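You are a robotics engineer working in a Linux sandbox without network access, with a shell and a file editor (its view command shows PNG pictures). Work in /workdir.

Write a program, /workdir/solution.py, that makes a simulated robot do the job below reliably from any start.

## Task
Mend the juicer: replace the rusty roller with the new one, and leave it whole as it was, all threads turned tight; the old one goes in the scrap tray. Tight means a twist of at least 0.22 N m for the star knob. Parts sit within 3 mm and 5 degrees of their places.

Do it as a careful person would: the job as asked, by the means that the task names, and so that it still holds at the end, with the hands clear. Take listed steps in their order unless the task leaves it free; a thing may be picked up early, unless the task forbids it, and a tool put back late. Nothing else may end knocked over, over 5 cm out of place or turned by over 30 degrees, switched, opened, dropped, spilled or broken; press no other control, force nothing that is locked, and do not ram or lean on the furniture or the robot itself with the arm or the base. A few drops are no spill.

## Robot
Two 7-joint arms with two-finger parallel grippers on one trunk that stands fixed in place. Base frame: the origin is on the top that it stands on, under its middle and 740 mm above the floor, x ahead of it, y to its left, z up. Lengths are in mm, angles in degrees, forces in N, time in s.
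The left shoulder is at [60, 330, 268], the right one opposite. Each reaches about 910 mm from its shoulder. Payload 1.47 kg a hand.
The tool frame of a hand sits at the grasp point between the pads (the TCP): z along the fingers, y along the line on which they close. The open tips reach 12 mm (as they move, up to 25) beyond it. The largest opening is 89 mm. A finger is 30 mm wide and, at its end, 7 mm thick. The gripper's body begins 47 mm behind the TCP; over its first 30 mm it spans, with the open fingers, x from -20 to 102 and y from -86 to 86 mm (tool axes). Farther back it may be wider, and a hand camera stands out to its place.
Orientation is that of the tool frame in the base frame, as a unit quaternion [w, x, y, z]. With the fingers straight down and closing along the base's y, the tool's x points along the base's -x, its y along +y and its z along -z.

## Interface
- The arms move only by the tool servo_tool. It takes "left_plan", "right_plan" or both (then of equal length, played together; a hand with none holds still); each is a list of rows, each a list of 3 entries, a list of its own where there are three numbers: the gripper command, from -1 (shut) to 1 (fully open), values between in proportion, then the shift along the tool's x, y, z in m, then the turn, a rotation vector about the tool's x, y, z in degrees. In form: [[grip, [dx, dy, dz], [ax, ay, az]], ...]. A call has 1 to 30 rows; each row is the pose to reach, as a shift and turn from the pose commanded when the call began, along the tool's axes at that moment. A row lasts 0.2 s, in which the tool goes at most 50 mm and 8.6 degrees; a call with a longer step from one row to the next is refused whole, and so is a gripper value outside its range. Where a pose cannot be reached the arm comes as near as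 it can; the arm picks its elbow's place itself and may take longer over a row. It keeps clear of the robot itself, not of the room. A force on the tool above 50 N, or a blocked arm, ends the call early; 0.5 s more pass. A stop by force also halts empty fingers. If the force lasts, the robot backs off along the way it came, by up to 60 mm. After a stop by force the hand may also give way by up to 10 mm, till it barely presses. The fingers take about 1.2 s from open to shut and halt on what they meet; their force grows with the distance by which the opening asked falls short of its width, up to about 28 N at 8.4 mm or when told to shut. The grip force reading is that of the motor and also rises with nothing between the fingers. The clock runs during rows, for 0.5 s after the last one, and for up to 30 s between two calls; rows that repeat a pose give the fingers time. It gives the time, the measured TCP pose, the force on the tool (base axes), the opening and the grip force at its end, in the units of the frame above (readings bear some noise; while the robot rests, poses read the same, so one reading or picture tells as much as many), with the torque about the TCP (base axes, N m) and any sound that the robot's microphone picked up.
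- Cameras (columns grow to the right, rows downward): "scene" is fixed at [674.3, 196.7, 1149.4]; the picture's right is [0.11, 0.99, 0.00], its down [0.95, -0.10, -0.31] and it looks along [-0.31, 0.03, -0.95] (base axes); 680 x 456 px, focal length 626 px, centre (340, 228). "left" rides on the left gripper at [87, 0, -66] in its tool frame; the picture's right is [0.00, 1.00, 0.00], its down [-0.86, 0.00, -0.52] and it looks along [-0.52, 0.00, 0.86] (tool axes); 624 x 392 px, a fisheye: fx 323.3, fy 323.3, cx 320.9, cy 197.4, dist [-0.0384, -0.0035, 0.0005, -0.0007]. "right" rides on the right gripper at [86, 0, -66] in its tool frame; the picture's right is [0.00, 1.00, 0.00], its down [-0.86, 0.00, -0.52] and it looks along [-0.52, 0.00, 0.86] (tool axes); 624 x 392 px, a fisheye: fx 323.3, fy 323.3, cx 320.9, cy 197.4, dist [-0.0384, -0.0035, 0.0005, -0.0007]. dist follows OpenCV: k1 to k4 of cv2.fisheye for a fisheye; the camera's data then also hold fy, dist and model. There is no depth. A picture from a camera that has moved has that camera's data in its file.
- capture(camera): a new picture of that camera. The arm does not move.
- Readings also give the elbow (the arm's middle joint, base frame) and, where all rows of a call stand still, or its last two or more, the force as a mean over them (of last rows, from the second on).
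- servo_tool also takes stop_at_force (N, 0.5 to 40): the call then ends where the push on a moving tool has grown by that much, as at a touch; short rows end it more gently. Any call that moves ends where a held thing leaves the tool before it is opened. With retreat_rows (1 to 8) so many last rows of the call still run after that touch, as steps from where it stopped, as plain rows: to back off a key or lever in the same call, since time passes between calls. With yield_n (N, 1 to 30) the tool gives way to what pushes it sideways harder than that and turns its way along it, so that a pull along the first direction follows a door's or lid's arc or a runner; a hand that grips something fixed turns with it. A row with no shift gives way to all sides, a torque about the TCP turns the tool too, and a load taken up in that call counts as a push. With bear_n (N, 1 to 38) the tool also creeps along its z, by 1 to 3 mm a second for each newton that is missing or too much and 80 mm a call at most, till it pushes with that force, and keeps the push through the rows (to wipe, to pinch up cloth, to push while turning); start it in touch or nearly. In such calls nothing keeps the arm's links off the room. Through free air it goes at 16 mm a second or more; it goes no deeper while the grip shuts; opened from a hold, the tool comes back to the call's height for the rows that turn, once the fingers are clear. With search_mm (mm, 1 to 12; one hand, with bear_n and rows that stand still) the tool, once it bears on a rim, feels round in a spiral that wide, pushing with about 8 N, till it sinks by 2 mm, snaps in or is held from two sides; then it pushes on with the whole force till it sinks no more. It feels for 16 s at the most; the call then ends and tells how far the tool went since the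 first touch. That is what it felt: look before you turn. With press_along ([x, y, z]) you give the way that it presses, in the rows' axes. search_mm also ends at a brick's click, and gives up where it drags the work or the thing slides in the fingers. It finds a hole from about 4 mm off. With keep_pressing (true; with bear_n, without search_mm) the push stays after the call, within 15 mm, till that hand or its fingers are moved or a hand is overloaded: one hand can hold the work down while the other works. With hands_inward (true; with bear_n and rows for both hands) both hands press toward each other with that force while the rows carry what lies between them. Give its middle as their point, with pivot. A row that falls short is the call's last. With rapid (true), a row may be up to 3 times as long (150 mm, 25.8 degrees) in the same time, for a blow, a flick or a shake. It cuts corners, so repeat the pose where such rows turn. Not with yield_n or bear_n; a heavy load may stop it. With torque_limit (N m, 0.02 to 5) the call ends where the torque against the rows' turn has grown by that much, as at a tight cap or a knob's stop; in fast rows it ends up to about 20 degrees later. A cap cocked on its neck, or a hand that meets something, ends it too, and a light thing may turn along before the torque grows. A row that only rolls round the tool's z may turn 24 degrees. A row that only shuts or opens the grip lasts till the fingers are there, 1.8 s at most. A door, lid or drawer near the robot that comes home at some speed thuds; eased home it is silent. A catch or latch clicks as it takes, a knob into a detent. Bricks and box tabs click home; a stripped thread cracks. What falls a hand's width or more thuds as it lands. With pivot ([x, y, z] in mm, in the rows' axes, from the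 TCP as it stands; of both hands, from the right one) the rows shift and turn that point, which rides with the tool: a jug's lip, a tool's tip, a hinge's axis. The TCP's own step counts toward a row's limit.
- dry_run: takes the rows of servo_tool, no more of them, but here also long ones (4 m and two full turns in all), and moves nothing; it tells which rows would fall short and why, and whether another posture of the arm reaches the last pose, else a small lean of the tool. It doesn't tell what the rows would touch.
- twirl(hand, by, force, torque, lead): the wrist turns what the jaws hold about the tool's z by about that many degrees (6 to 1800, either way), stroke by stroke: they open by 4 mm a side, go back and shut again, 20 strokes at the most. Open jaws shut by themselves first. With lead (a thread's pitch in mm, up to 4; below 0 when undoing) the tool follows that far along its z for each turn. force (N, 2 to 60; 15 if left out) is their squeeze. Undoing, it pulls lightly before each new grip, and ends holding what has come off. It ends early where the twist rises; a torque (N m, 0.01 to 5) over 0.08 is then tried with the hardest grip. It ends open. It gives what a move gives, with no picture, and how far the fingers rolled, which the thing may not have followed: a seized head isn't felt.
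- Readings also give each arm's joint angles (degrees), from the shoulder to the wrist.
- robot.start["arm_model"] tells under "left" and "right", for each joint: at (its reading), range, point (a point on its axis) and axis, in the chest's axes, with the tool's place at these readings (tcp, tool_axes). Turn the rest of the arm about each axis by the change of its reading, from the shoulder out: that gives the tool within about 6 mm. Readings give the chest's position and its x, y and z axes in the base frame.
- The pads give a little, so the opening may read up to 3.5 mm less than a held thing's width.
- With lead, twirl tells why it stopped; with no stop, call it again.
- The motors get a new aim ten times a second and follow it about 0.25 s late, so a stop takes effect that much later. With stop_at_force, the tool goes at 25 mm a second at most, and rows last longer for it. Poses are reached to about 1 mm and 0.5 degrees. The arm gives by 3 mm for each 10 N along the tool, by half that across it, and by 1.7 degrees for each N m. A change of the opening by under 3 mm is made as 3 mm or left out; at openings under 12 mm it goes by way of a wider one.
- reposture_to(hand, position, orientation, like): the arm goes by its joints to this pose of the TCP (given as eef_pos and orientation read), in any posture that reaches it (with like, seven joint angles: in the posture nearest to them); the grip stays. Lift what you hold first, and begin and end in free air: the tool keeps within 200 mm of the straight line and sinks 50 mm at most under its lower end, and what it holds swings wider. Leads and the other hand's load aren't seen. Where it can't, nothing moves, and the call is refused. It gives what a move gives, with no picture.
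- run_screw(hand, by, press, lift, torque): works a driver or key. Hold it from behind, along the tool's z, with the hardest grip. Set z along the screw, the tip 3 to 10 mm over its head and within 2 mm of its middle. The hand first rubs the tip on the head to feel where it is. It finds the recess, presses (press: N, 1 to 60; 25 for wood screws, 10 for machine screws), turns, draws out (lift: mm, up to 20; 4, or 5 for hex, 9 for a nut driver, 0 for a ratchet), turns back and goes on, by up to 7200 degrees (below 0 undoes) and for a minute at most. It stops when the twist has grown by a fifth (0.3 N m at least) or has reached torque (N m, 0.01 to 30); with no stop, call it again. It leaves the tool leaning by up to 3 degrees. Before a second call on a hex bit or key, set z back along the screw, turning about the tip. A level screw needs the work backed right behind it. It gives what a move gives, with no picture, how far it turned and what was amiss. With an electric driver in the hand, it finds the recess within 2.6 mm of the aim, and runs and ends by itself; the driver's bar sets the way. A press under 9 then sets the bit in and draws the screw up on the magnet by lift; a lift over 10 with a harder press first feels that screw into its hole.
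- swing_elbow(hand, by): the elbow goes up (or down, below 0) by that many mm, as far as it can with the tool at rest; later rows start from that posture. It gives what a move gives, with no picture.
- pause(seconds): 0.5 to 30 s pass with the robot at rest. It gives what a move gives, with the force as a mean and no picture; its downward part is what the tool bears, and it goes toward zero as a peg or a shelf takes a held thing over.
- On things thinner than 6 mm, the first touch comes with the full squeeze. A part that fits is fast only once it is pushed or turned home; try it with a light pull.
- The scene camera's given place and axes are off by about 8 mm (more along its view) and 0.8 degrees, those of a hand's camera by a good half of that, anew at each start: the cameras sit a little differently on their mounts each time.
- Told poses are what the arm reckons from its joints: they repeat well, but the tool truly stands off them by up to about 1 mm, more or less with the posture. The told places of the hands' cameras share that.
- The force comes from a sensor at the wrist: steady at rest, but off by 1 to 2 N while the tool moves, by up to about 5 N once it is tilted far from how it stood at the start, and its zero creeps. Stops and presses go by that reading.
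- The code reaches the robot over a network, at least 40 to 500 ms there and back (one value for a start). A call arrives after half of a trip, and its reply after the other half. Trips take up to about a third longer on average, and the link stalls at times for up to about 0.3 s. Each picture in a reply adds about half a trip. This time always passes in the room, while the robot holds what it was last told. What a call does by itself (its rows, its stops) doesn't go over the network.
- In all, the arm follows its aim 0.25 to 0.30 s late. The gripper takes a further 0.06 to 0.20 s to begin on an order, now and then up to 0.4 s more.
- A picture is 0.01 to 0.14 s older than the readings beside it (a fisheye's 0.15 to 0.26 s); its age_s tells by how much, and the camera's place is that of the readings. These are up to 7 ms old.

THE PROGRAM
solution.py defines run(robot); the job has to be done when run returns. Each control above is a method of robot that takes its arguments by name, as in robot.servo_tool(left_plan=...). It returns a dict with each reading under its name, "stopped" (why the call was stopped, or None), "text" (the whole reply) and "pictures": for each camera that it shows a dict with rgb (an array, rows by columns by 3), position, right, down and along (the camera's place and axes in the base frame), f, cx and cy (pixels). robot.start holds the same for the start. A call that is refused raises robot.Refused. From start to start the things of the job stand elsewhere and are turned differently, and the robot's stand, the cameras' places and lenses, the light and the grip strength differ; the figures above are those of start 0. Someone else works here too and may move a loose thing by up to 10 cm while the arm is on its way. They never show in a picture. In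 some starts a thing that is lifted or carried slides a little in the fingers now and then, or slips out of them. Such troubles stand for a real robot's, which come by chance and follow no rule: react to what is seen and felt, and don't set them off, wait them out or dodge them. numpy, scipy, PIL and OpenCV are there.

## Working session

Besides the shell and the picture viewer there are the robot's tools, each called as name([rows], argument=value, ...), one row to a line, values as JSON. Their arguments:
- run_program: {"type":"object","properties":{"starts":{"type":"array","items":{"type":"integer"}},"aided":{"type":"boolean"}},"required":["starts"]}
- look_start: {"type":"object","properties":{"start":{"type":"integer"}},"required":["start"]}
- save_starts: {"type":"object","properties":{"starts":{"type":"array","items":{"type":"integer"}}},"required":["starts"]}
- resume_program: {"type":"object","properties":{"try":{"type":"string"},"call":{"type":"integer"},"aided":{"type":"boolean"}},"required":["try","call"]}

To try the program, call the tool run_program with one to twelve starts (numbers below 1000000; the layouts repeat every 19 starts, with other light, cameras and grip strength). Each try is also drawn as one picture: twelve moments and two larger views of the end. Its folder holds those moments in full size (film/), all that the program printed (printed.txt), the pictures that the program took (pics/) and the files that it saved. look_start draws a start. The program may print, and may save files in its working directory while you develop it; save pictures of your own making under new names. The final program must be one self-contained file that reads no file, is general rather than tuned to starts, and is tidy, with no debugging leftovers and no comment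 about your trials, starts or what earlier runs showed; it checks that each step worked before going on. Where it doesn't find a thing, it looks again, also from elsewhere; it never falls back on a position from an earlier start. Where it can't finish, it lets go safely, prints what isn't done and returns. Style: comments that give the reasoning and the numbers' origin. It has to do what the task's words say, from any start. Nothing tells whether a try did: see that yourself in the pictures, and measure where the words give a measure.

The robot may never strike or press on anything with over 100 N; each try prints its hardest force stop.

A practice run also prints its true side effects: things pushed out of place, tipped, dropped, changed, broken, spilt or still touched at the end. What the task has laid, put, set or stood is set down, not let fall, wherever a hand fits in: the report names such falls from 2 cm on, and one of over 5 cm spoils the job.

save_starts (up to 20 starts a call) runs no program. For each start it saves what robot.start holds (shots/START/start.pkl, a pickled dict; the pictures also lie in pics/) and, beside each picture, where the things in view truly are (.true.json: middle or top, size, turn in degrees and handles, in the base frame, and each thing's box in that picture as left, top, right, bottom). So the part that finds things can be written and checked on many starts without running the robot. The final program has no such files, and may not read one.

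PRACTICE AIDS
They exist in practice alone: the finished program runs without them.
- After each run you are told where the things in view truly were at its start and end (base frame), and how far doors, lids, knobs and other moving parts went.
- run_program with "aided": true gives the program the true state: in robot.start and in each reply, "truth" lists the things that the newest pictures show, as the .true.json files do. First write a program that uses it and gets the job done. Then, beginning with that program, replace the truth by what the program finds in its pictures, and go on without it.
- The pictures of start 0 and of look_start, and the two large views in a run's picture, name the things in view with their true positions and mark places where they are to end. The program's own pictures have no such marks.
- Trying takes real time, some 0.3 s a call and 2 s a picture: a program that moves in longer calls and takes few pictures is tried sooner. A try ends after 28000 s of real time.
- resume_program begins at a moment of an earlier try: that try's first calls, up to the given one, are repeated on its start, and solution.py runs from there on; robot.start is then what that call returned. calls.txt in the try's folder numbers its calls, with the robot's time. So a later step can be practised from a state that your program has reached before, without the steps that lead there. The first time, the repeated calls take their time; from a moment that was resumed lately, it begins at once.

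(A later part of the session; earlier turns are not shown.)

```bash
cd /workdir && cat src/p_parts.py src/r_bench.py
```

```text
# ---------------------------------------------------------------------------
# The parts: how each is found, and how it may be gripped
# ---------------------------------------------------------------------------

class Part:
    """A thing with its pose on the bench or, while it is held, its pose in the tool's frame (grip)."""

    colour, size, height = "", (), 0.0  # the patch that the search looks for
    sure = 0.3  # the share of its edges that a fit must find; a fit to bare bench gets under 0.2
    slack = (15, 10)  # how far a guess may be off, in mm and degrees
    foot, middle = 0.0, 0.0  # heights on its own axis
    handled = False  # what is handled may fall, and come to rest anyhow
    rough = False  # whether it is gripped just anyhow, to get it out of a tight corner

    def __init__(self, name, model):
        self.name, self.model = name, model
        self.home = self.pose = self.grip = self.last_seen = None

    @property
    def standing(self):
        return self.pose is not None and self.pose.R[2, 2] > 0.98

    def near_home(self, height):
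        """Within the task's 3 mm and 5 degrees of its place in the juicer, or up to height mm above that."""
        if self.pose is None or self.home is None:
            return False
        x, y, z = self.pose.p - self.home.p
        return math.hypot(x, y) < 3 and -3 < z < height and self.pose.R[2, 2] > math.cos(math.radians(5))

    @property
    def in_place(self):
        return self.near_home(3)

    def lose(self, where):
        self.pose, self.last_seen = None, where

    def looks(self):
        """The model whose edges are fitted."""
        return self.model

    def guesses(self, find, tumbled):
        """Rough poses, given a function that finds patches; if tumbled, also those after a fall."""
        return find(self.colour, self.size, self.height)

    def fit(self, views, pose, scenery, free=False):
        """Fits its place and its turn on the bench; if free, also its height and its lean."""
        axis, (shift, swivel) = pose.R[:, 2], self.slack
        frame = upright(pose((0, 0, self.middle)), pose.yaw if abs(axis[2]) > 0.98 else bearing(axis))
        slack = (shift, shift, 15 * free, 15 * (free or abs(axis[2]) < 0.05), 15 * free, swivel)
        moved, share = fit(views, placed(self.looks(), frame.inverse() * pose), frame, slack, scenery)
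        pose = moved * frame.inverse() * pose
        if self.handled and self.colour in ("black", "rust") and len(views) > 1:
            # Any dark corner offers edges to a dark thing. Where it truly is, over half of it has its colour.
            share *= ramp(coverage(views, placed(self.looks(), pose), scenery), 0.05, 0.4)
        if free:
            # A thing at rest neither floats nor sinks into another; the balls are good to some mm.
            balls = covering_balls(placed(self.model, pose))
            share *= -18 < clearance(scenery, balls[:, :3], balls[:, 3]).min() < 8
        return pose, share

    def swivel(self, before):
        """How far it has turned on the bench, where that matters to the grip."""
        if abs(self.pose.R[2, 2]) > 0.95:
            return 0.0
        return wrap(2 * (bearing(self.pose.R[:, 2]) - bearing(before.R[:, 2]))) / 2

    def taken(self, grip):
        """Its frame as it is reckoned with in the hand."""
        return grip

    def fills(self, opening):
        """The pads give by up to 3.5 mm."""
        return self.width - 4.5 < opening < self.width + 2


class Tray(Part):
    colour, size, height = "blue", (180, 110), 20.0

    def holds(self, part):
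        if part.pose is None:
            return False
        x, y, z = np.abs(self.pose.local(part.pose.p))
        return x < 70 and y < 40 and z < 32


class Block(Part):
    colour, size, height = "rust", (60, 60), BLOCK_TOP
    sure = 0.45


class Leaflet(Part):
    colour, size, height = "grey", (420, 50), 20.0
    slack = (30, 6)

    def guesses(self, find, tumbled):
        return [frame * upright((0, 0, 0), flip) for frame in super().guesses(find, tumbled)[:2] for flip in (0, 180)]


class Knob(Part):
    colour, size, height = "black", (34,), 22.0
    sure, slack, middle, handled = 0.25, (8, 15), 20.75, True
    width, opening, rise = 34.0, 48.0, 55.0  # rise: how far above its grasp the hand is clear of it
    play = 4.5  # how far off its height may be felt when it is seated
    footprint = [(0, 0, 20)]  # discs (x, y, radius) that cover it on the bench
    leans = (0, 90, -90)  # how it may be set down, the best first
    righting = 3  # so many of its first grasps, when it lies, serve to stand it up

    @property
    def in_place(self):
        """On its stud, screwed down or not."""
        return self.near_home(THREAD + 4)

    def looks(self):
        return STAR

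    def guesses(self, find, tumbled):
        """On its sleeve; or on its head or the head's rim, and then the brass sleeve gives it away."""
        poses = super().guesses(find, tumbled)
        for frame in find("brass", (17,), 21)[:2] if tumbled else []:
            poses.append(pointing(frame.p + 27 * UP, -UP))
            poses += [pointing(frame.p + 17 * UP - 7 * level(angle), level(angle)) for angle in range(0, 360, 45)]
        return poses

    def fit(self, views, pose, scenery, free=False):
        """The star repeats every 60 degrees, and a fit draws it in from 15."""
        fits = [super().fit(views, pose, scenery, free)]
        if fits[0][1] > 0.1:
            for spin in (20, 40):
                fits.append(super().fit(views, fits[0][0] * upright((0, 0, 0), spin), scenery, free))
        return max(fits, key=lambda found: found[1])

    def fills(self, opening):
        """Roughly taken, it may be held by anything from its sleeve to its diagonal."""
        return 13 < opening < 41 if self.rough else super().fills(opening)

    def rough_grasps(self, arm):
        """Any way round, and with ever less of the pads, down to 4 mm from their edges."""
        middle = self.pose((0, 0, 18))
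        middle[2] = lowest(placed(self.model, self.pose)) + 18
        return [stance(middle - hand_pose((0, 0, 0), heading, tilt)((x, 0, z)), heading, tilt)
                for x, z in ((0, 13), (0, 18), (7, 18), (-7, 18), (11, 20), (-11, 20))
                for tilt in (0, -12, 12, -22, 22, -33, 33, 45) for heading in arm.headings(middle, 9)]

    def grasps(self, arm):
        """Always across the head. Near the bench the hand can tilt from -40 to 58 degrees, which
        is enough to give a fallen knob a quarter turn; failing that, it is only moved."""
        head, axis = self.pose((0, 0, self.middle)), self.pose.R[:, 2]
        if self.in_place:
            ways = itertools.product(arm.headings(head), [0])
        elif abs(axis[2]) > 0.95:
            tilts = (0, 20, -20, 35, -35, 50) if self.standing else (54, -37, 0)
            ways = [(heading, tilt) for tilt in tilts for heading in arm.headings(head)]
        else:
            ways = [(bearing(-axis), 54), (bearing(-axis), 50), (bearing(axis), -37)]
            ways += [(bearing(axis) + side, tilt) for tilt in (0, 25, -25, 45, -37) for side in (0, 180)]
        # An upright hand covers the head with its pads, whose tips stay 6 mm above the knob's foot.
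        floor = lowest(placed(self.model, self.pose))
        return [pinch(head, heading, tilt, 17 if tilt else KNOB_GRIP - self.middle, floor) for heading, tilt in ways]


class Plate(Part):
    colour, size, height = "green", (200, 99), 8.0
    sure, handled = 0.45, True
    width, opening, rise, play = 13.0, 36.0, 55.0, 3.0
    footprint = [(x, HANDLE_Y, 58) for x in (-55, 0, 55)]
    leans, righting = (0,), 8

    def looks(self):
        return PLATE + PLATE_MARKS

    def guesses(self, find, tumbled):
        return [frame * upright((0, 0, 0), flip) * Frame((0, -HANDLE_Y, 0))
                for frame in super().guesses(find, tumbled)[:2] for flip in (0, 180)]

    def swivel(self, before):
        return wrap(self.pose.yaw - before.yaw)

    def rough_grasps(self, arm):
        return []

    def grasps(self, arm):
        """The pads cover the handle's bar, and their tips pass 4 mm above the rollers' pins."""
        sides = sorted((0, 180), key=lambda side: abs(wrap(self.home.yaw + side - arm.outward(self.home.p))))
        bar, slope = self.pose((0, HANDLE_Y, 37.5)), math.degrees(math.asin(self.pose.R[2, 0]))
        return [pinch(bar, self.pose.yaw + side, tilt + (-slope if side else slope), 11.5)
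                for tilt in (0, 15, -15, 30) for side in sides]


class Roller(Part):
    """Both of its ends are alike, so its frame's z is kept pointing upward, or toward the wrist."""

    slack, foot, handled, rusty = (10, 12), -62.0, True, False
    rise, play, leans, righting = 80.0, 8.0, (90, -90), 10
    footprint = [(0, 0, 62)]

    @property
    def width(self):
        return 81.0 if self.rough else 44.0

    @property
    def opening(self):
        """Wide round a roller that a touch would tip off its pin."""
        return 89.0 if self.rough else 72.0 if self.standing and not self.in_place else 57.0

    @property
    def colour(self):
        return "rust" if self.rusty else "grey"

    @property
    def sure(self):
        """Any step may pass for an edge of polished steel, so more of them are asked for."""
        return 0.3 if self.rusty else 0.5

    def looks(self):
        return roller("rust", "rust") if self.rusty else roller("mirror", "steel")

    def guesses(self, find, tumbled):
        """Standing on a pin, lying, or leaning on something with one end."""
        poses = [frame.shifted(62 * UP) for frame in find(self.colour, (44,), 101)[:2]]
        for frame in find(self.colour, (78, 44), 32)[:2]:
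            poses.append(pointing(frame.p + 22 * UP, frame.R[:, 0]))
            poses += [pointing(frame.p + 40 * UP, side * frame.R[:, 0] + 0.7 * UP) for side in (-1, 1) if tumbled]
        return poses

    def fit(self, views, pose, scenery, free=False):
        pose, share = super().fit(views, pose, scenery, free or 0.3 < pose.R[2, 2] < 0.9 and len(views) > 1)
        return (pose if pose.R[2, 2] >= 0 else pose * HALF_TURN), share

    def taken(self, grip):
        """Gripped across the body, it turns till it lies flat against the pads."""
        grip = grip if grip.R[2, 2] < 0 else grip * HALF_TURN
        skew = 0.0 if self.rough else math.degrees(math.asin(grip.R[1, 2]))
        return Frame(grip.p, turn(unit(np.cross((0, 1, 0), grip.R[:, 2])), skew) @ grip.R)

    def rough_grasps(self, arm):
        """One that has rolled up against something leaves room for the fingers only at its end faces.

        The tips stay 2 mm off the pins even after the 4 mm that they advance as they shut.
        """
        axis = self.pose.R[:, 2]
        return [pinch(self.pose.p, bearing(axis) + side, tilt, 12 + 4 + 6 + 2)
                for tilt in (0, 15, -15, 30, -30, 45) for side in (90, -90) if axis[2] < 0.15]

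    def grasps(self, arm):
        """Across the body. A standing roller is held high, so that it hangs; a lying one at its middle,
        and the new one so that a quarter turn of the hand will stand it up."""
        middle, axis = self.pose.p, self.pose.R[:, 2]
        if self.in_place:
            ways = itertools.product((0, -10, 10, -20, 20), self.ring_headings(arm))
        else:
            ways = itertools.product((0, -12, 12, -24, 24, -36, 36), arm.headings(middle))
        if self.standing:
            # Held off the pads' middle, it leaves the fingers more room on one side.
            return [pinch(middle + 21 * UP + aside * level(heading), heading, tilt, 12)
                    for tilt, heading in ways for aside in ((-4, 4) if tilt else (0,))]
        # In a tight place it is taken a little askew, off its middle, and with less of the pads.
        tilts, floor = (52, 58, 45, 35, -37, -25, 25, -12, 12, 0), lowest(placed(self.model, self.pose))
        return [pinch(middle + along * axis, bearing(axis) + side + skew, tilt, 17 if skew else 12, floor)
                for skew in (0, 7, -7, 18, -18) for along in ((20, 0) if axis[2] > 0.3 else (0, 18, -18))
                for tilt in (tilts[::-1] if self.rusty else tilts) for side in (0, 180)]

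    def ring_headings(self, arm):
        """Between its two neighbours the fingers fit only when they close along the ring of rollers."""
        return sorted((self.home.yaw, self.home.yaw + 180), key=lambda h: abs(wrap(h - arm.outward(self.home.p))))


# ---------------------------------------------------------------------------
# The bench: what stands where
# ---------------------------------------------------------------------------

class Bench:
    """Finds the things, keeps track of them, and takes the pictures for it."""

    def __init__(self, robot):
        self.robot, self.mount = robot, Frame()
        self.arms = [Arm(robot, hand) for hand in ("left", "right")]
        self.arm, self.idle = self.arms
        self.juicer, self.held, self.views = None, None, []
        self.knobs = [Knob("star knob", KNOB) for _ in STUDS]
        self.plate = Plate("cheek plate", PLATE)
        self.rollers = [Roller("roller", roller()) for _ in BUSHES]
        self.old, self.new = None, Roller("new roller", roller())
        self.tray, self.leaflet = Tray("scrap tray", TRAY), Leaflet("leaflet", LEAFLET)
        self.block = Block("block", BLOCK)

    def solids(self, *without, seen=False):
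        """All that is known to stand there; if seen, as a camera sees it."""
        solids = MAST + self.idle.solids() + (self.arm.column() if seen else [])
        if self.juicer is None:
            # Till the juicer is found, nothing on the bench is taken to be over 270 mm high.
            return solids + [box((0, 1000), (-1000, 1000), (0, 270), "unsure")]
        solids += placed(ROOM + ([] if self.juicer in without else BED + FITTINGS), self.juicer)
        for part in [*self.knobs, self.plate, *self.rollers, self.new, self.tray, self.leaflet, self.block]:
            if part.pose is not None and part not in without:
                solids += placed(part.looks() if seen and part is self.plate else part.model, part.pose)
        return solids

    def things(self, *without):
        """The same without the bench itself."""
        return [solid for solid in self.solids(*without) if solid.paint != "wood"]

    def look(self):
        arm = self.arm
        picture = self.robot.capture(camera=arm.hand)["pictures"][arm.hand]
        load = [Solid(solid.frame, solid.half + 2, solid.is_round, "hand") for solid in arm.load]
        return View(picture, self.mount, placed(finger_solids(arm.opening) + load, arm.pose))

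    def look_down_on(self, point, heights, turns, count):
        """Up to count views of a point, from these heights and turns off the wrist's mid-range."""
        arm, views, used = self.arm, [], set()
        outward = arm.outward(point)
        # An upright hand can't come nearer than 200 mm to its shoulder's axis.
        reach = np.linalg.norm((point - arm.foot)[:2])
        point = point * (1, 1, 0) + max(0, 215 - reach) * level(outward)
        for height, by in itertools.product(heights, turns):
            goal = stance(point + 25 * level(outward + by) + height * UP, outward + by)
            if len(views) < count and by not in used and arm.travel(goal, self.solids()):
                used.add(by)
                views.append(self.look())
        return views

    def area(self, point=None, within=170):
        """The bench, or the part of it round a point."""
        if point is None:
            return self.juicer, (-560, 560), BENCH[1]
        return Frame(point * (1, 1, 0)), (-within, within), (-within, within)

    def locate(self, part, views, area=None):
        """Fits the part where it was last seen, and wherever else these views suggest.

        It takes several views to tell how a fallen thing lies, and on what.
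        """
        scenery, tumbled = self.solids(part, seen=True), part.handled and len(views) > 1
        area = area or self.area(part.pose and part.pose.p)

        def guesses(floors):
            return part.guesses(lambda *patch: search(views, *patch, area, scenery, floors=floors), tumbled)

        poses = [pose for pose in (part.pose, part.home if tumbled else None) if pose]
        fits = [part.fit(views, pose, scenery) for pose in poses + ([] if part.in_place else guesses([0.0]))]
        fits.sort(key=lambda found: -found[1])
        if tumbled:
            # A free fit always finds a few more edges, so it has to be clearly better.
            poses = [pose for pose, _ in fits[:3]] + ([] if part.in_place else guesses(FLOORS))
            fits += [(pose, 0.85 * share) for pose, share in (part.fit(views, pose, scenery, True) for pose in poses)]
        pose, share = max(fits, key=lambda found: found[1], default=(None, 0))
        dbg("locate", part.name, len(views), len(fits), sorted([round(float(f[1]), 2) for f in fits])[::-1][:5], pose and (self.juicer.local(pose.p), self.juicer.R.T @ pose.R[:, 2], round(wrap(pose.yaw - self.juicer.yaw), 1)), part.pose and pose and np.linalg.norm(part.pose.p - pose.p).round(1), dbg_err(self, part, pose))
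        if share >= part.sure:
            part.pose = pose
        return share >= part.sure

    def inspect(self, part):
        """A closer look from up to three sides."""
        heights = [part.pose.p[2] + by for by in (160, 220, 290)]
        views = self.look_down_on(part.pose.p, heights, (-70, 0, 70, -120, 120), 3)
        return len(views) > 1 and self.locate(part, views)

    def seek(self, part):
        """Looks for a part from ever new places, those nearest to where it was last seen first."""
        last = self.juicer.p if part.last_seen is None else part.last_seen
        spots = [self.juicer((x, y, 0)) for x in range(-450, 451, 180) for y in (-200, 0, 200, 400)]
        spots = [last] + sorted(spots, key=lambda spot: np.linalg.norm((spot - last)[:2]))
        views = []
        for spot in spots:
            part.pose = None
            fresh = self.look_down_on(spot, (300, 350), (-50, 50, 0), 2 if spot is last else 1)
            views = (views + fresh)[-3:]
            if fresh and self.locate(part, views, self.area()) and (not part.handled or self.inspect(part)):
                return
        part.pose = None
        raise Trouble(f"the {part.name} was not found")

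    def spot_juicer(self, views):
        """The juicer's place to a few cm, by its green plate; its handle and label tell the front."""
        model = BED + FITTINGS + placed(PLATE + PLATE_MARKS, Frame(PLATE_SEAT * UP))
        model += [solid for x, y in STUDS for solid in placed(KNOB, Frame((x, y, KNOB_SEAT)))]
        model += [solid for x, y in BUSHES for solid in placed(roller(), Frame((x, y, ROLLER_SEAT)))]
        bench = [box((-2000, 2000), (-2000, 2000), (-40, 0), "wood")]
        for frame in search(views, "green", (200, 99), KNOB_SEAT, (Frame(), (0, 900), (-800, 800)), bench):
            ways = []
            for flip in (0, 180):
                guess = frame * upright((0, 0, 0), flip) * Frame((0, -HANDLE_Y, 0))
                ways.append([fit([view], model, guess, (30, 30, 0, 0, 0, 10), bench, (16, 12, 8, 5, 3, 2))
                             for view in views])
            fits = max(ways, key=lambda fits: sum(share for _, share in fits))
            # The hands' cameras are told more truly than the scene's, which comes first.
            pose, share = max(fits[1:] + [(fits[0][0], fits[0][1] * 0.6)], key=lambda found: found[1])
            if share > 0.28:
                return pose
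        return None

    def find_juicer(self):
        pictures = self.robot.start["pictures"]
        views = [View(pictures["scene"])]
        views += [View(pictures[arm.hand], None, placed(finger_solids(arm.opening), arm.pose)) for arm in self.arms]
        lookouts = itertools.product((0, 40, -40, 75, -75), (self.arms, self.arms[::-1]))
        while (pose := self.spot_juicer(views)) is None:
            angle, (self.arm, self.idle) = next(lookouts, (None, self.arms))
            if angle is None:
                raise Trouble("the juicer was not found")
            if self.arm.travel(stance(self.arm.foot + 330 * level(angle) + 400 * UP, angle), self.solids()):
                views = [View(self.robot.capture(camera="scene")["pictures"]["scene"]), self.look()]
        self.arm, self.idle = sorted(self.arms, key=lambda arm: np.linalg.norm(arm.foot - pose.p))
        self.settle(pose)

    def settle(self, pose):
        """Sets the juicer's pose, and with it those of the parts in it."""
        self.juicer = pose
        homes = [upright((x, y, KNOB_SEAT)) for x, y in STUDS] + [Frame(PLATE_SEAT * UP)]
        middle = np.mean(BUSHES, 0)
        homes += [upright((x, y, ROLLER_SEAT), bearing((x, y) - middle)) for x, y in BUSHES]
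        for part, home in zip([*self.knobs, self.plate, *self.rollers], homes):
            part.home = part.pose = pose * home

    def park_idle(self):
        """Folds the other arm away, toward the robot's middle, where no furniture is."""
        if np.linalg.norm((self.idle.pose.p - self.juicer.p)[:2]) > 580:
            return
        self.arm, self.idle = self.idle, self.arm
        arm, inward = self.arm, -np.sign(self.arm.foot[1])
        spots = [stance(arm.foot + reach * level(inward * angle) + 330 * UP, inward * (angle - 30))
                 for reach in (200, 240, 280, 330, 400) for angle in range(-15, 61, 15)]
        spots.sort(key=lambda spot: -np.linalg.norm(spot[:2] - self.juicer.p[:2]))
        obstacles, arm.jaws = self.solids(), 0.0
        arm.unwind(obstacles)
        for spot in spots:
            if arm.gaps([spot], obstacles)[0] > 45 and arm.travel(spot, obstacles):
                break
        self.arm, self.idle = self.idle, self.arm

    def survey(self):
        """Views from all round fix the juicer, the camera's seat on its mount and all else."""
        self.find_juicer()
        self.park_idle()
        arm, juicer = self.arm, self.juicer
        arm.unwind(self.solids())
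        outward = arm.outward(juicer.p)
        # 300 mm up, the fingers clear the leaflet, whose place isn't known yet.
        goals = [stance(juicer.p + 50 * level(outward + by) + 300 * UP, outward + by) for by in (-110, -35, 35, 110)]
        goals = goals[::-1] if wrap(arm.at[3] - outward) > 0 else goals
        goals += [stance(juicer.p + 30 * level(juicer.yaw + side) + 230 * UP, juicer.yaw + side) for side in (0, 180)]
        goals += [stance(point, arm.outward(point)) for point in juicer([(-200, 0, 300), (200, 0, 300)])]
        self.views = [self.look() for goal in goals if arm.travel(goal, self.solids())]
        inside = [*self.knobs, self.plate, *self.rollers]
        model = BED + FITTINGS + [solid for part in inside for solid in placed(
            part.looks() if part is self.plate else part.model, juicer.inverse() * part.pose)]
        pose, share = fit(self.views, model, juicer, (20, 20, 0, 0, 0, 3), self.solids(juicer, *inside, seen=True),
                          (24, 16, 12, 8, 5, 3, 2, 2), calibrate=True)
        if len(self.views) < 4 or share < 0.4:
            raise Trouble("the juicer could not be measured")
        self.mount = self.views[0].told.inverse() * self.views[0].camera
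        self.settle(pose)
        dbg("juicer", pose.p, pose.yaw, share, len(self.views), self.mount.p, turn_vector(self.mount.R), "coarse off", pose.local(juicer.p))
        self.old = max(self.rollers, key=self.rustiness)
        self.old.name, self.old.rusty = "rusty roller", True
        dbg("rust", [round(self.rustiness(r), 2) for r in self.rollers])
        for part in (self.leaflet, self.tray, self.block, self.new):
            if not self.locate(part, self.views, self.area()) and part is not self.block:
                self.seek(part)

    def rustiness(self, part):
        """How red the roller's upper pin is, where the survey's views show it."""
        point, reds = part.pose((0, 0, 60)), []
        for view in self.views:
            pixel = view.project(point)[None]
            if view.holds(pixel)[0] and view.cast(pixel, self.solids())[1][0] > np.linalg.norm(point - view.camera.p) - 9:
                reds.append(sample(view.tones, pixel[None])[0, 0, 0])
        return float(np.median(reds)) if reds else 0.0

    def bare(self, points, views):
        """For each point on the bench, whether the views show plain wood there."""
        scenery, wood, other = self.solids(seen=True), 0, 0
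        for view in views:
            pixels = view.project(points)
            shown = view.holds(pixels) & (view.cast(pixels, scenery)[0] == "wood")
            shades = sample(view.balanced, pixels[None])[0]
            strange = sum(likeness(shades, colour) for colour in ("grey", "green", "blue", "rust")) > 0.5
            wood, other = wood + (shown & ~strange), other + (shown & strange)
        return wood > other
```

```bash
cd /workdir && sed -n 1,330p src/t_job.py
```

```text
# ---------------------------------------------------------------------------
# Handling: taking a part, and leaving it somewhere
# ---------------------------------------------------------------------------

class Handling(Bench):
    botched = ()  # the grasps that have failed since something was last picked up

    def reach_for(self, part, suits=None, rough=False):
        """Brings the open hand round a part; False if no grasp will do."""
        arm, part.rough = self.arm, rough
        for attempt in range(6):
            if part.pose is None:
                self.seek(part)
            arm.jaws = part.opening
            grasps = part.rough_grasps(arm) if rough else part.grasps(arm)
            grasps.sort(key=lambda grasp: sum(alike(grasp, other) for other in self.botched))
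            grasp = arm.go_above(grasps, part.rise, self.solids(), part.opening, suits)
            if grasp is None:
                return False
            # If it was found again twice, the close views that miss it are just poor ones.
            if self.descend(part, grasp, attempt > 1):
                return True
            arm.feel(raised(arm.at, grasp[2] + part.rise - arm.at[2]), 15.0)
        raise Trouble(f"the hand could not get round the {part.name}")

    def descend(self, part, grasp, trusting):
        """Comes down in two steps and looks before each, since someone may move the part meanwhile."""
        planned = part.pose
        for height in (part.rise / 2, 0):
            if not self.locate(part, [self.look()]) and not trusting:
                part.lose(planned.p)
                return False
            shift, swivel = part.pose.p - planned.p, part.swivel(planned)
            if np.linalg.norm(shift) > 6 or abs(swivel) > 8:
                return False
            if self.arm.feel(raised(grasp, height) + (*shift, swivel, 0), 5.0):
                self.botched += (grasp,)
                part.lose(planned.p)
                return False
        return True

    def pick_up(self, part):
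        """Grips and lifts; the pads bring a loose thing to their middle."""
        arm, opening, seated = self.arm, part.opening, part.in_place
        if seated and part.grip is None:
            part.home = part.pose
        arm.grip(0.0)
        if not part.fills(arm.opening):
            self.botched += (arm.at,)
            arm.grip(opening)
            part.lose(part.pose.p)
            raise Trouble(f"the fingers did not shut on the {part.name}")
        self.hold(part)
        if part.rough:
            # It may lie under an edge, so it is first drawn toward where there is most room.
            ways = [arm.at + (*15 * level(angle)[:2], 2, 0, 0) for angle in range(0, 360, 30)]
            arm.feel(ways[arm.gaps(ways, self.things()).argmax()], 10.0)
        # A roller leaves the juicer above its neighbours' pins.
        self.lift(135 if seated and isinstance(part, Roller) else 40)
        self.botched = ()

    def take(self, part):
        if self.held is not part:
            if not (self.reach_for(part) or self.reach_for(part, rough=True)):
                raise Stuck(part)
            self.pick_up(part)

    def move_into_open(self, part):
        """Lays a part where it can be taken better."""
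        self.take(part)
        self.put_down()

    def hold(self, part):
        grip = part.taken(self.arm.pose.inverse() * part.pose)
        self.held, part.pose, self.arm.load_width = part, None, self.arm.opening
        self.set_grip(grip.shifted((0, -grip((0, HANDLE_Y * (part is self.plate), part.middle))[1], 0)))
        dbg("grip", part.name, part.grip.p, part.grip.R[:, 2])
        dbg_held(self)  # DEV

    def set_grip(self, grip):
        self.held.grip, self.arm.load = grip, placed(self.held.model, grip)

    def check_grip(self):
        """Measures how the thing sits in the fingers now.

        Its weight may have pulled it down between the pads. One view can hardly tell that from a
        slide sideways or a turn, so these are believed only where they fit clearly better.
        """
        arm, part = self.arm, self.held
        self.robot.tag = "held"  # DEV
        view = self.look()
        self.robot.tag = ""  # DEV
        view.fingers = placed(finger_solids(arm.opening), arm.pose)
        pose, frame = arm.pose * part.grip, upright(arm.pose((0, 0, 12)), heading_of(arm.pose))
        model, scenery = placed(part.looks(), frame.inverse() * pose), self.solids(seen=True)
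        sunk, turned = (fit([view], model, frame, slack, scenery, (16, 12, 8, 5, 3, 2))
                        for slack in ((0, 0, 8, 0, 0, 0), (3, 0.5, 8, 0.5, 5, 1)))
        moved, share = turned if turned[1] > sunk[1] + 0.2 else sunk
        dbg("in hand", part.name, frame.local(sunk[0].p), round(sunk[1], 2), "|", frame.local(turned[0].p), turn_vector(frame.R.T @ turned[0].R), round(turned[1], 2))
        if share > part.sure:
            self.set_grip(arm.pose.inverse() * moved * frame.inverse() * pose)
        dbg_held(self)  # DEV

    def let_go(self, pose):
        """Opens by 6 mm a side and rises clear; the part should then have this pose."""
        arm, part = self.arm, self.held
        part.pose, self.held, arm.load = pose, None, []
        arm.grip(part.width + 13)
        self.lift(part.rise)

    def lift(self, by):
        """Straight up; 18 N is over three times the heaviest part's weight."""
        if self.arm.feel(raised(self.arm.at, by), 18.0):
            raise Trouble("something caught on the way up")

    @staticmethod
    def resting(part, grip, place, heading, lean=0):
        """The stance in which a held part stands with its foot at this place, or lies on it."""
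        tilt = wrap(lean - slant(grip))
        pose = hand_pose((0, 0, 0), heading, tilt) * grip
        under = pose((0, 0, part.foot))
        if lean:
            under = (*pose((0, 0, part.middle))[:2], lowest(placed(part.model, pose)))
        return stance(place - under, heading, tilt)

    def plate_heading(self, yaw):
        """The heading that gives the held plate this yaw."""
        plate = self.plate
        return yaw - (pose_of(self.resting(plate, plate.grip, np.zeros(3), 0.0)) * plate.grip).yaw

    def free_spots(self, part):
        """Frames on the bench with room for the part, near the juicer but not crowded, the best first."""
        arm = self.arm
        things = self.things(part) + arm.column()
        if part is not self.plate and self.plate.in_place:
            # The plate is the hardest to find room for, so its spot is kept free.
            things += [solid for spot in itertools.islice(self.free_spots(self.plate), 1) for solid in placed(PLATE, spot)]
        # The hand will need room round the new roller and the block.
        things += [post(*other.pose.p[:2], 75, (0, 100), "unsure") for other in (self.new, self.block)
                   if other.pose is not None and other is not part]
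        grid = self.juicer([(x, y, 0) for x in range(-440, 441, 20) for y in range(-240, 361, 20)])
        reach = np.linalg.norm((grid - arm.foot)[:, :2], axis=1)
        best_reach = 370 if isinstance(part, Roller) else np.clip(reach, 260, 480)
        cost = np.linalg.norm((grid - self.juicer.p)[:, :2], axis=1) + 3 * np.abs(reach - best_reach)
        discs, spots = np.array(part.footprint, float), []
        for yaw in (0, 45, -45, 90, -90) if part is self.plate else (0,):
            centres = grid[:, None] + upright((0, 0, 0), self.juicer.yaw + yaw)(discs * (1, 1, 0))
            room = np.min([clearance(things, centres + z * UP, discs[:, 2]) for z in (10, 60, 110, 250)], (0, 2))
            room = np.minimum(room, (self.juicer.local(centres)[..., 1] - discs[:, 2]).min(1) - BENCH[1][0] - 30)
            spots += [(cost[i] + 4 * max(70 - room[i], 0) + abs(yaw), i, yaw)
                      for i in np.flatnonzero((room > 15) & (reach > 215) & (reach < 600))]
        ring = np.array([(0.0, 0.0, 0.0)] + [0.7 * level(angle) for angle in range(0, 360, 60)])
        outline, offered = np.vstack([(x, y, 0) + radius * ring for x, y, radius in discs]), []
        for _, i, yaw in sorted(spots):
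            if all(np.linalg.norm(grid[i] - place) > 45 or yaw != other for place, other in offered):
                offered.append((grid[i], yaw))
                spot = upright(grid[i], self.juicer.yaw + yaw)
                if self.bare(spot(outline), self.views).mean() > 0.8:
                    yield spot

    def parking_stances(self, leans):
        """Ways to leave the held part on the bench."""
        arm, part = self.arm, self.held
        for lean, spot in itertools.product(leans, itertools.islice(self.free_spots(part), 25)):
            if part is self.plate:
                headings = [self.plate_heading(spot.yaw)]
            elif lean or abs(slant(part.grip)) > 25:
                # Across the arm's reach, a tilted hand can come from either side.
                headings = [arm.outward(spot.p) + by for by in (90, -90, 45, -45, 0)]
            else:
                headings = arm.headings(spot.p, 45)
            for heading in headings:
                goal = self.resting(part, part.grip, spot.p, heading, lean)
                # A knob that is held by the pads' corners has to drop its last few mm.
                drop = max(0.0, 3 - arm.gaps([goal], placed(ROOM[:1], self.juicer), part.width, [])[0])
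                if drop < 9:
                    yield raised(goal, drop)

    def park(self):
        """Sets the held part down on a free piece of the bench: upright, else lying, else as it is held."""
        arm, part = self.arm, self.held

        def leads_on(goal, joints):
            """What is left lying should lie so that the next grip can stand it up."""
            left = copy.copy(part)
            left.pose = pose_of(goal) * part.grip
            return left.standing or any(arm.approaches(
                left.grasps(arm)[:part.righting], part.rise, self.solids(), left.opening, [],
                start=raised(goal, 45), joints=joints))

        proper = [] if part.rough else list(self.parking_stances(part.leans))
        anyhow = self.parking_stances([slant(part.grip) + tilt for tilt in (0, 25, -25)])
        for stances, suits in ((proper, leads_on), (proper, None), (anyhow, None)):
            goal = arm.go_above(stances, 45, self.solids(), part.width + 13, suits)
            if goal is not None:
                break
        else:
            raise Trouble(f"there is no room to put the {part.name} down")
        # It may have sunk in the fingers by a centimetre or more.
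        height = arm.touch_down(goal, 4.0, 20.0)
        dbg("parked", part.name, height, goal[3:])
        if not -8 < height < 20:
            raise Trouble(f"the {part.name} did not come to rest on the bench")
        pose = pose_of(arm.at) * part.grip
        pose = pose.shifted(-lowest(placed(part.model, pose)) * UP)
        self.let_go(upright(pose.p * (1, 1, 0), pose.yaw) if pose.R[2, 2] > 0.98 else pose)
        if not (self.locate(part, [self.look()]) if part.standing else self.inspect(part)):
            part.lose(pose.p)

    def insert(self, seat, headings, rise, lead):
        """Lowers the held part till its foot is at the seat; False if the hand can't get there.

        It enters its hole over the last lead mm. On the rim it would stop by that much too high.
        """
        arm, part = self.arm, self.held
        goals = [self.resting(part, part.grip, seat, heading) for heading in headings]
        goal = None if part.rough else arm.go_above(goals, rise, self.solids(), part.width + 13)
        if goal is None:
            return False
        for height in (rise, lead + 8):
            if height < rise and arm.feel(raised(goal, height), 5.0):
                raise Trouble(f"the {part.name} met something above its place")
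            self.check_grip()
            goal = self.resting(part, part.grip, seat, self.plate_heading(part.home.yaw) if part is self.plate else goal[3])
        arm.feel(raised(goal, lead + 3), 5.0)
        height = arm.touch_down(goal, 7.0, lead + 3)
        dbg("depth", height, arm.pose.p - goal[:3])
        if height > part.play:
            arm.call(arm.rows([arm.aim] * 3), arm.aim, bear_n=12, search_mm=5)
            height = arm.touch_down(raised(arm.at, goal[2] - arm.at[2]), 7.0, lead)
            dbg("searched", height, arm.pose.p - goal[:3])
        if abs(height) > part.play:
            raise Trouble(f"the {part.name} did not go into its place")
        return True

    def stand_in_block(self):
        """Leaves the held roller upright in the block's hole, if the hand can."""
        part = self.held
        if self.block.pose is None or not self.insert(self.hole, self.arm.headings(self.hole), 50, PIN):
            return False
        self.let_go(upright(self.hole - part.foot * UP))
        return True

    @property
    def hole(self):
        return self.block.pose((0, 0, BLOCK_TOP - PIN))

    def put_down(self):
        if not (isinstance(self.held, Roller) and self.stand_in_block()):
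            self.park()

    def recover(self, trouble):
        """Gets the hand back into free air, and notes a part that has fallen."""
        arm, part = self.arm, self.held
        if isinstance(trouble, Lost) and part:
            part.lose(arm.pose.p)
            self.held, arm.load = None, []
            arm.grip(part.width + 13)
        elif isinstance(trouble, Stuck) and not part:
            trouble.part.lose(trouble.part.pose.p)
        elif not part and arm.jaws < arm.opening - 3:
            arm.grip(arm.opening + 12)
        obstacles = self.solids()
        for by in (135, 80, 40):
            path = blend([arm.at, raised(arm.at, min(by, max(20, 270 - arm.at[2])))], 20.0, 8.0)
            if arm.trace(arm.joints, path, obstacles)[0] is not None and arm.gaps(path[-1:], obstacles, load=[])[0] > 0:
                arm.feel(path[-1], 25.0)
                break
        arm.unwind(obstacles)


def slant(grip):
    """By how much a held part hangs toward the camera's side of the fingers."""
    x, _, z = -grip.R[:, 2]
    return math.degrees(math.atan2(x, z))


# ---------------------------------------------------------------------------
# The job. Each step starts from what is known, so it can be tried again.
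# ---------------------------------------------------------------------------

class Job(Handling):
    laid = False  # whether the rusty roller was set down in the tray

    def wind_back(self, knob, way):
        """Turns the open hand on a knob to the start of a stroke; gives the stroke's angle."""
        arm = self.arm
        low, high = arm.roll_range(self.solids(knob), knob.opening)
        first, last = (low, high)[::way]
        if first:
            arm.roll(first, 0.0)
        arm.move(stance((*knob.home.p[:2], knob.pose.p[2] + KNOB_GRIP), arm.at[3]))
        return last - first

    def unscrew(self, knob):
        """Turns the knob anticlockwise till a pull of 4 mm brings it along.

        While the thread holds, that pull takes 5 N or more.
        """
        arm, turned = self.arm, 0
        if knob.grip is None:
            knob.home = upright((*knob.pose.p[:2], knob.home.p[2]))
        while turned < 2 * 360 * THREAD:
            angle = self.wind_back(knob, 1)
            if angle < 30:
                break
            free, arm.jaws = arm.force[2], 0.0
            arm.roll(angle, angle / 360, pull=4.0)
            turned += angle
            knob.pose = knob.home.shifted(min(THREAD, knob.pose.p[2] - knob.home.p[2] + angle / 360) * UP)
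            dbg("stroke", angle, turned, "pull", arm.force[2] - free)
            if abs(arm.opening - knob.width) > 4:
                knob.lose(knob.home.p)
                break
            if arm.force[2] - free > -2 and knob.pose.p[2] > knob.home.p[2] + THREAD / 3:
                knob.pose = upright((*knob.home.p[:2], arm.pose.p[2] - KNOB_GRIP))
                self.hold(knob)
                self.lift(25)
                return
            arm.grip(knob.opening - 4)
        raise Trouble("a star knob does not come off")

    def stand_up(self, knob):
        """A fallen knob needs a quarter turn or two, and first a move if it lies badly."""
        for _ in range(5):
            if self.held is knob:
                self.park()
            if knob.pose is None:
```

```bash
cd /workdir && sed -n 330,640p src/t_job.py
```

```text
            if knob.pose is None:
                self.seek(knob)
            if knob.in_place or knob.standing and knob.pose.p[2] < 3:
                return
            self.take(knob)
        raise Trouble("a star knob could not be stood up")

    def gather(self, knob):
        """A knob that lies out of reach on the bench can wait; there may be more room round it later."""
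        try:
            self.stand_up(knob)
        except Stuck:
            if knob.pose.p[2] > BED_TOP:
                raise

    def take_off(self, knob):
        for _ in range(3):
            self.gather(knob)
            if not knob.in_place:
                return
            if not self.reach_for(knob):
                raise Trouble("a star knob is out of reach")
            if knob.in_place:
                self.unscrew(knob)
        raise Trouble("a star knob is still on its stud")

    def put_on(self, knob):
        """Sets the knob on its stud, where the thread begins."""
        if self.held is not knob:
            self.stand_up(knob)
        if not knob.in_place:
            self.take(knob)
            start = knob.home.shifted(THREAD * UP)
            if not self.insert(start.p, self.arm.headings(start.p), 30, STUD_TOP - KNOB_SEAT - THREAD):
                raise Trouble("a star knob can't be brought to its stud")
            self.let_go(start)

    def screw_on(self, knob):
        """Runs the knob down till it is snug, and has the robot tighten it.

        The twist is 0.05 N m on the free thread and then rises by 0.017 for each degree.
        The last strokes are slower, as the stop comes 0.3 s late.
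        """
        arm = self.arm
        self.put_on(knob)
        if not (self.reach_for(knob) and knob.in_place):
            raise Trouble("a star knob did not stay on its stud")
        for _ in range(int(2 * 360 * THREAD / 90)):
            angle, gap = self.wind_back(knob, -1), knob.pose.p[2] - knob.home.p[2]
            arm.grip(0.0)
            if abs(arm.opening - knob.width) > 4:
                knob.lose(knob.home.p)
                break
            # The hand leads the thread by 0.7 mm, a push of about 3 N that makes it catch.
            snug = arm.roll(angle, angle / 360 - 0.7, 23 if gap > 2 else 11, torque_limit=0.12)
            knob.pose = knob.home.shifted(max(0.0, gap + angle / 360) * UP)
            dbg("on", angle, gap, snug, arm.force, arm.torque)
            arm.grip(knob.opening - 4)
            if snug and self.tighten(knob):
                self.lift(knob.rise)
                knob.pose = knob.home
                if self.locate(knob, [self.look()]) and knob.in_place:
                    return
                knob.lose(knob.home.p)
                break
        raise Trouble("a star knob did not get tight")

    def tighten(self, knob):
        """0.4 N m leaves a good margin over the 0.22 asked, and is about half of what the pads can pass on."""
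        arm = self.arm
        low, high = arm.roll_range(self.solids(knob), knob.opening)
        arm.roll(min(high, (low + high) / 2 + 30), 0.0)
        stopped = arm.order("twirl", hand=arm.hand, by=60, force=28, torque=0.4, lead=1.0)
        dbg("twirl", stopped, low, high, heading_of(arm.aim), heading_of(arm.pose))
        arm.aim = arm.pose
        arm.grip(knob.opening)
        return "torque asked" in (stopped or "")

    def lift_plate(self):
        self.take(self.plate)
        self.park()

    def refit_plate(self):
        plate = self.plate
        for knob in self.knobs if self.held is not plate else ():
            self.gather(knob)
        self.take(plate)
        if not self.insert(plate.home.p, [self.plate_heading(plate.home.yaw)], 45, STUD_TOP - PLATE_SEAT + 1):
            raise Trouble("the cheek plate can't be brought to its place")
        self.let_go(plate.home)
        self.confirm(plate)

    def confirm(self, part):
        """Sees that a part has stayed in its place in the juicer."""
        if not (self.locate(part, [self.look()]) and part.in_place or self.inspect(part) and part.in_place):
            part.lose(part.home.p)
            raise Trouble(f"the {part.name} is not in its place")

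    def find_tray(self):
        tray = self.tray
        views = [] if tray.pose is None else self.look_down_on(tray.pose.p, (230, 280, 330), (-40, 40, 0), 2)
        if not (views and self.locate(tray, views)):
            tray.lose(self.juicer.p if tray.pose is None else tray.pose.p)
            self.seek(tray)
        return views

    def swings(self, grip):
        """Paths that set a held roller's lower pin on the tray's floor and swing round it till it lies.

        The roller pivots between the pads, so the hand keeps its tilt. With each path come the roller's leans.
        """
        tray, pad = self.tray.pose, np.array([0.0, 0.0, 14.0])
        for skew, side, way, held in itertools.product((0, 15, -15, 30, -30), (0, 180), (1, -1), (grip, grip * HALF_TURN)):
            along = level(tray.yaw + side + skew)
            heading, hangs = bearing(way * along), slant(held)
            length = (pad - held((0, 0, self.old.foot))) @ held.R[:, 2]
            for tilt in (way * 90 - hangs, way * 30, way * 18, way * 42, -way * 18, -way * 30):
                first = way * (hangs + tilt)
                if -40 < tilt < 58 and 15 <= first <= 90.1:
                    path, leans = [], np.radians(np.linspace(first, 90, int(90.1 - first) // 3 + 1))
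                    for cos, sin in zip(np.cos(leans), np.sin(leans)):
                        # It rests on the pin's rounded end, and at last on the body's rim.
                        height = max(length * cos + 4 * sin, (length - PIN) * cos + 22 * sin)
                        point = tray((0, 0, 4)) + (60 - length * sin) * along + height * UP
                        path.append(stance(hand_pose(point, heading, tilt)(-pad), heading, tilt))
                    yield path, way * leans

    def free_swings(self, grip, **state):
        """Those swings that the arm can get to, follow and rise from."""
        arm, obstacles = self.arm, self.solids(self.old)
        for path, leans in self.swings(grip):
            clear = [raised(path[-1], by) for by in (25, 50, 80)]
            if (arm.spans(path) and arm.gaps(path + clear, obstacles, 57, []).min() > 2 and arm.route(
                    raised(path[0], 50), obstacles, path[::5] + [path[-1], clear[-1]], opening=self.old.width,
                    load=placed(self.old.model, grip), **state)):
                yield path, leans

    def lay_in_tray(self):
        arm, part, tray, self.laid = self.arm, self.held, self.tray, False
        for _ in range(3):
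            planned = tray.pose
            for path, leans in self.free_swings(part.grip):
                if arm.travel(raised(path[0], 50), self.solids(), path[::5] + [path[-1], raised(path[-1], 80)]):
                    break
            else:
                raise Trouble("the scrap tray is out of reach")
            if not self.locate(tray, [self.look()]):
                self.find_tray()
            if np.linalg.norm(tray.pose.p - planned.p) < 8 and abs(wrap(2 * (tray.pose.yaw - planned.yaw))) < 16:
                break
        else:
            raise Trouble("the scrap tray does not stay in one place")
        sunk = arm.touch_down(path[0], 4.0, 20.0)
        dbg("tray touch", sunk, path[0][3:], len(path))
        if not -8 < sunk < 25:
            raise Trouble("the tray's floor was not felt")
        # A roller that has sunk in the fingers swings on a longer arm.
        longer, along = sunk / max(math.cos(leans[0]), 0.5), level(path[0][3])
        path = [five + (*longer * (math.cos(lean) * UP - (math.sin(lean) - math.sin(leans[0])) * along), 0, 0)
                for five, lean in zip(path, leans)]
        arm.play(path[1:], stop_at_force=20)
        dbg("swung", arm.force, arm.pose.p - path[-1][:3])
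        if len(path) > 1 and arm.pose.p[2] > path[-1][2] + 12:
            raise Trouble("the rusty roller did not lie down in the tray")
        self.laid = True
        self.let_go(pointing(tray.pose((0, 0, 26)), along))

    def scrap(self):
        """A roller that has fallen into the tray is taken up again and laid there, if it can be."""
        part = self.old

        def leads_to_tray(grasp, joints):
            grip = part.taken(pose_of(grasp).inverse() * part.pose)
            return part.in_place or any(self.free_swings(grip, start=raised(grasp, 40), joints=joints))

        self.find_tray()
        for _ in range(2):
            if self.held is not part and not (self.laid and self.tray.holds(part)):
                if self.reach_for(part, leads_to_tray):
                    self.pick_up(part)
                elif not self.tray.holds(part):
                    self.move_into_open(part)
        if self.held is part:
            self.lay_in_tray()
        self.check_tray()

    def check_tray(self):
        part, views = self.old, self.find_tray()
        if not (views and self.locate(part, views)):
            part.lose(self.tray.pose.p)
            self.seek(part)
        if not self.tray.holds(part):
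            raise Trouble("the rusty roller is not in the scrap tray")

    def fit_new_roller(self):
        """Straight into the juicer if it can be held nearly upright, else by way of the block."""
        arm, part = self.arm, self.new
        part.home = self.old.home
        bush, sides = part.home((0, 0, part.foot)), part.ring_headings(arm)

        def leads_to(seat, headings, rise, steepest):
            def suits(grasp, joints):
                grip = part.taken(pose_of(grasp).inverse() * part.pose)
                goals = [self.resting(part, grip, seat, heading) for heading in headings]
                return abs(slant(grip)) < steepest and any(arm.approaches(
                    goals, rise, self.solids(part), part.width + 13, placed(part.model, grip),
                    start=raised(grasp, 40), joints=joints))
            return suits

        for _ in range(5):
            if self.held is not part:
                if not self.reach_for(part, leads_to(bush, sides, 135, 26)):
                    if self.block.pose is None:
                        self.seek(self.block)
                    if not self.reach_for(part, leads_to(self.hole, arm.headings(self.hole, 30), 50, 59)):
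                        self.move_into_open(part)
                        continue
                self.pick_up(part)
            if abs(slant(part.grip)) < 30 and self.insert(bush, sides, 135, PIN):
                self.let_go(part.home)
                return self.confirm(part)
            self.put_down()
        raise Trouble("the new roller can't be brought to its place")

    def insist(self, step):
        """Tries a step up to nine times. A grip that has failed twice is given up for a new one."""
        failures = []
        while True:
            try:
                if failures:
                    self.recover(failures[-1])
                if self.held and (len(failures) in (2, 4, 6) or self.held.rough):
                    self.put_down()
                return step()
            except Trouble as trouble:
                dbg("TROUBLE", trouble, [f.name for f in _tb.extract_tb(trouble.__traceback__)][1:])
                failures.append(trouble)
                if len(failures) == 9:
                    raise

    def leave_rusty_roller(self):
        """Someone may have been at the tray meanwhile."""
        try:
            self.check_tray()
        except Trouble:
            self.scrap()

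    def steps(self):
        first, second = self.knobs
        return [("finding the juicer and its parts", self.survey),
                ("taking off the first star knob", lambda: self.take_off(first)),
                ("taking off the second star knob", lambda: self.take_off(second)),
                ("lifting off the cheek plate", self.lift_plate),
                ("putting the rusty roller in the scrap tray", self.scrap),
                ("fitting the new roller", self.fit_new_roller),
                ("putting the cheek plate back", self.refit_plate),
                ("tightening the first star knob", lambda: self.screw_on(first)),
                ("tightening the second star knob", lambda: self.screw_on(second)),
                ("seeing that the rusty roller is still in the tray", self.leave_rusty_roller)]

    def give_up(self, trouble):
        """Leaves nothing in the hand; where no proper place is to be had, it is set down on what is below."""
        for leave in (self.put_down, self.set_down_here):
            try:
                self.recover(trouble)
                if self.held:
                    leave()
            except Trouble as further:
                trouble = further

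    def set_down_here(self):
        self.arm.feel(raised(self.arm.at, -self.arm.at[2]), 5.0)
        self.let_go(None)


def run(robot):
    robot = Recorder(robot)  # DEV
    job = Job(robot)
    steps = job.steps()
    for index, (_, step) in enumerate(steps):
        dbg("STEP", _)
        try:
            job.insist(step)
        except Trouble as trouble:
            job.give_up(trouble)
            print(f"Stopped, because {trouble}. Not done: {'; '.join(name for name, _ in steps[index:])}.")
            dbg("GAVE UP", trouble)
            return
    print("The juicer is mended, and the rusty roller is in the scrap tray.")
    dbg("DONE")
```

```bash
cd /workdir && cat dev/w.sh dev/f.sh && cat dev/e8.py && cat build.py && nproc && python3 build.py && time dev/w.sh 2>&1 | tail -25
```

```text
#!/bin/bash
cd /workdir; (timeout 560 python3 dev/world.py 0 1 2 3 4 5 6 7 8 9 "$@" > tmp/o1.txt 2>&1 &  timeout 560 python3 dev/world.py 10 11 12 13 14 15 16 17 18 "$@" > tmp/o2.txt 2>&1; wait); cat tmp/o1.txt tmp/o2.txt | cut -c1-260
#!/bin/bash
cd /workdir; (timeout 570 python3 dev/fall.py $1 $2 ${A:-0 1 4 7} > tmp/o1.txt 2>&1 &  timeout 570 python3 dev/fall.py $1 $2 ${B:-3 12 8 14} > tmp/o2.txt 2>&1; wait); cat tmp/o1.txt tmp/o2.txt | sed -e 's/np.float64//' | tr -s ' ' | cut -c1-220

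# ---- experiment: deliberate drops while carrying ----
_run=run
def run(robot):
    rng=np.random.default_rng(int(robot.start['pictures']['scene']['rgb'].sum())%100000)
    S={'left':None,'n':0,'count':{}}
    _hold,_move=Handling.hold,Arm.move
    def hold(self,part):
        _hold(self,part)
        c=S['count'].get(part.name,0); most={'star knob':3,'cheek plate':0}.get(part.name,1)
        S['left']=int(rng.integers(3,16)) if c<most and rng.random()<0.6 else None; S['part']=part.name
    def move(self,*corners,step=40.0):
        if self.load and S['left'] is not None:
            st=blend([self.near(corners[0]),*corners],step,8.0)
            if len(st)>S['left']:
                k=S['left']; S['left']=None; S['count'][S['part']]=S['count'].get(S['part'],0)+1
                if k>0: self.play(st[:k])
                self.load=[]; self.grip(self.opening+20); dbg('DROPPED',S['part'],self.at)
                raise Lost('dropped on purpose')
            S['left']-=len(st)
        return _move(self,*corners,step=step)
    Handling.hold,Arm.move=hold,move
    _run(robot)
import sys,glob,re
src=''.join(open(p).read() for p in sorted(glob.glob('/workdir/src/*.py')))
if 'final' in sys.argv:
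    src=''.join(l for l in src.splitlines(True) if not l.lstrip().startswith('dbg(') and '# DEV' not in l)
else:
    src+=''.join(open(p).read() for p in ['/workdir/dev/rec.py']+sys.argv[1:])
open('/workdir/solution.py','w').write(src)
2
0 0 DONE ok t=832 cpu=11 rep=59,2.0,55 q5=42 q6=24 worst=4.0  
1 1 DONE ok t=817 cpu=18 rep=52,1.7,29 q5=35 q6=23 worst=4.0  
2 2 DONE ok t=759 cpu=10 rep=36,2.9,33 q5=31 q6=26 worst=2.7  
3 3 DONE ok t=815 cpu=10 rep=64,1.8,34 q5=35 q6=23 worst=3.5  
4 4 DONE ok t=776 cpu=10 rep=51,1.9,32 q5=38 q6=24 worst=3.6  
5 5 DONE ok t=786 cpu=10 rep=55,2.0,32 q5=61 q6=24 worst=2.7  
6 6 DONE ok t=768 cpu=10 rep=48,1.7,31 q5=31 q6=22 worst=3.5  
7 7 DONE ok t=896 cpu=47 rep=70,2.0,38 q5=52 q6=24 worst=4.0  
8 8 DONE ok t=801 cpu=15 rep=49,2.2,35 q5=94 q6=24 worst=3.6  
9 9 DONE ok t=806 cpu=17 rep=50,2.4,32 q5=52 q6=26 worst=4.0  
10 10 DONE ok t=774 cpu=10 rep=50,2.0,31 q5=35 q6=23 worst=4.0  
11 11 DONE ok t=779 cpu=12 rep=48,1.5,31 q5=37 q6=23 worst=2.5  
12 12 DONE ok t=753 cpu=9 rep=38,2.0,33 q5=31 q6=27 worst=4.0  
13 13 DONE ok t=750 cpu=10 rep=34,1.7,33 q5=32 q6=26 worst=3.9  
14 14 DONE ok t=777 cpu=11 rep=49,2.3,31 q5=38 q6=23 worst=4.0  
15 15 DONE ok t=773 cpu=10 rep=48,1.7,33 q5=34 q6=26 worst=4.0  
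16 16 DONE ok t=773 cpu=10 rep=49,1.6,32 q5=36 q6=25 worst=4.0  
17 17 DONE ok t=808 cpu=21 rep=48,2.0,32 q5=62 q6=26 worst=3.6  
18 18 DONE ok t=806 cpu=11 rep=50,2.0,32 q5=34 q6=22 worst=4.0  
real	2m37.492s
user	4m20.583s
sys	0m0.232s
```

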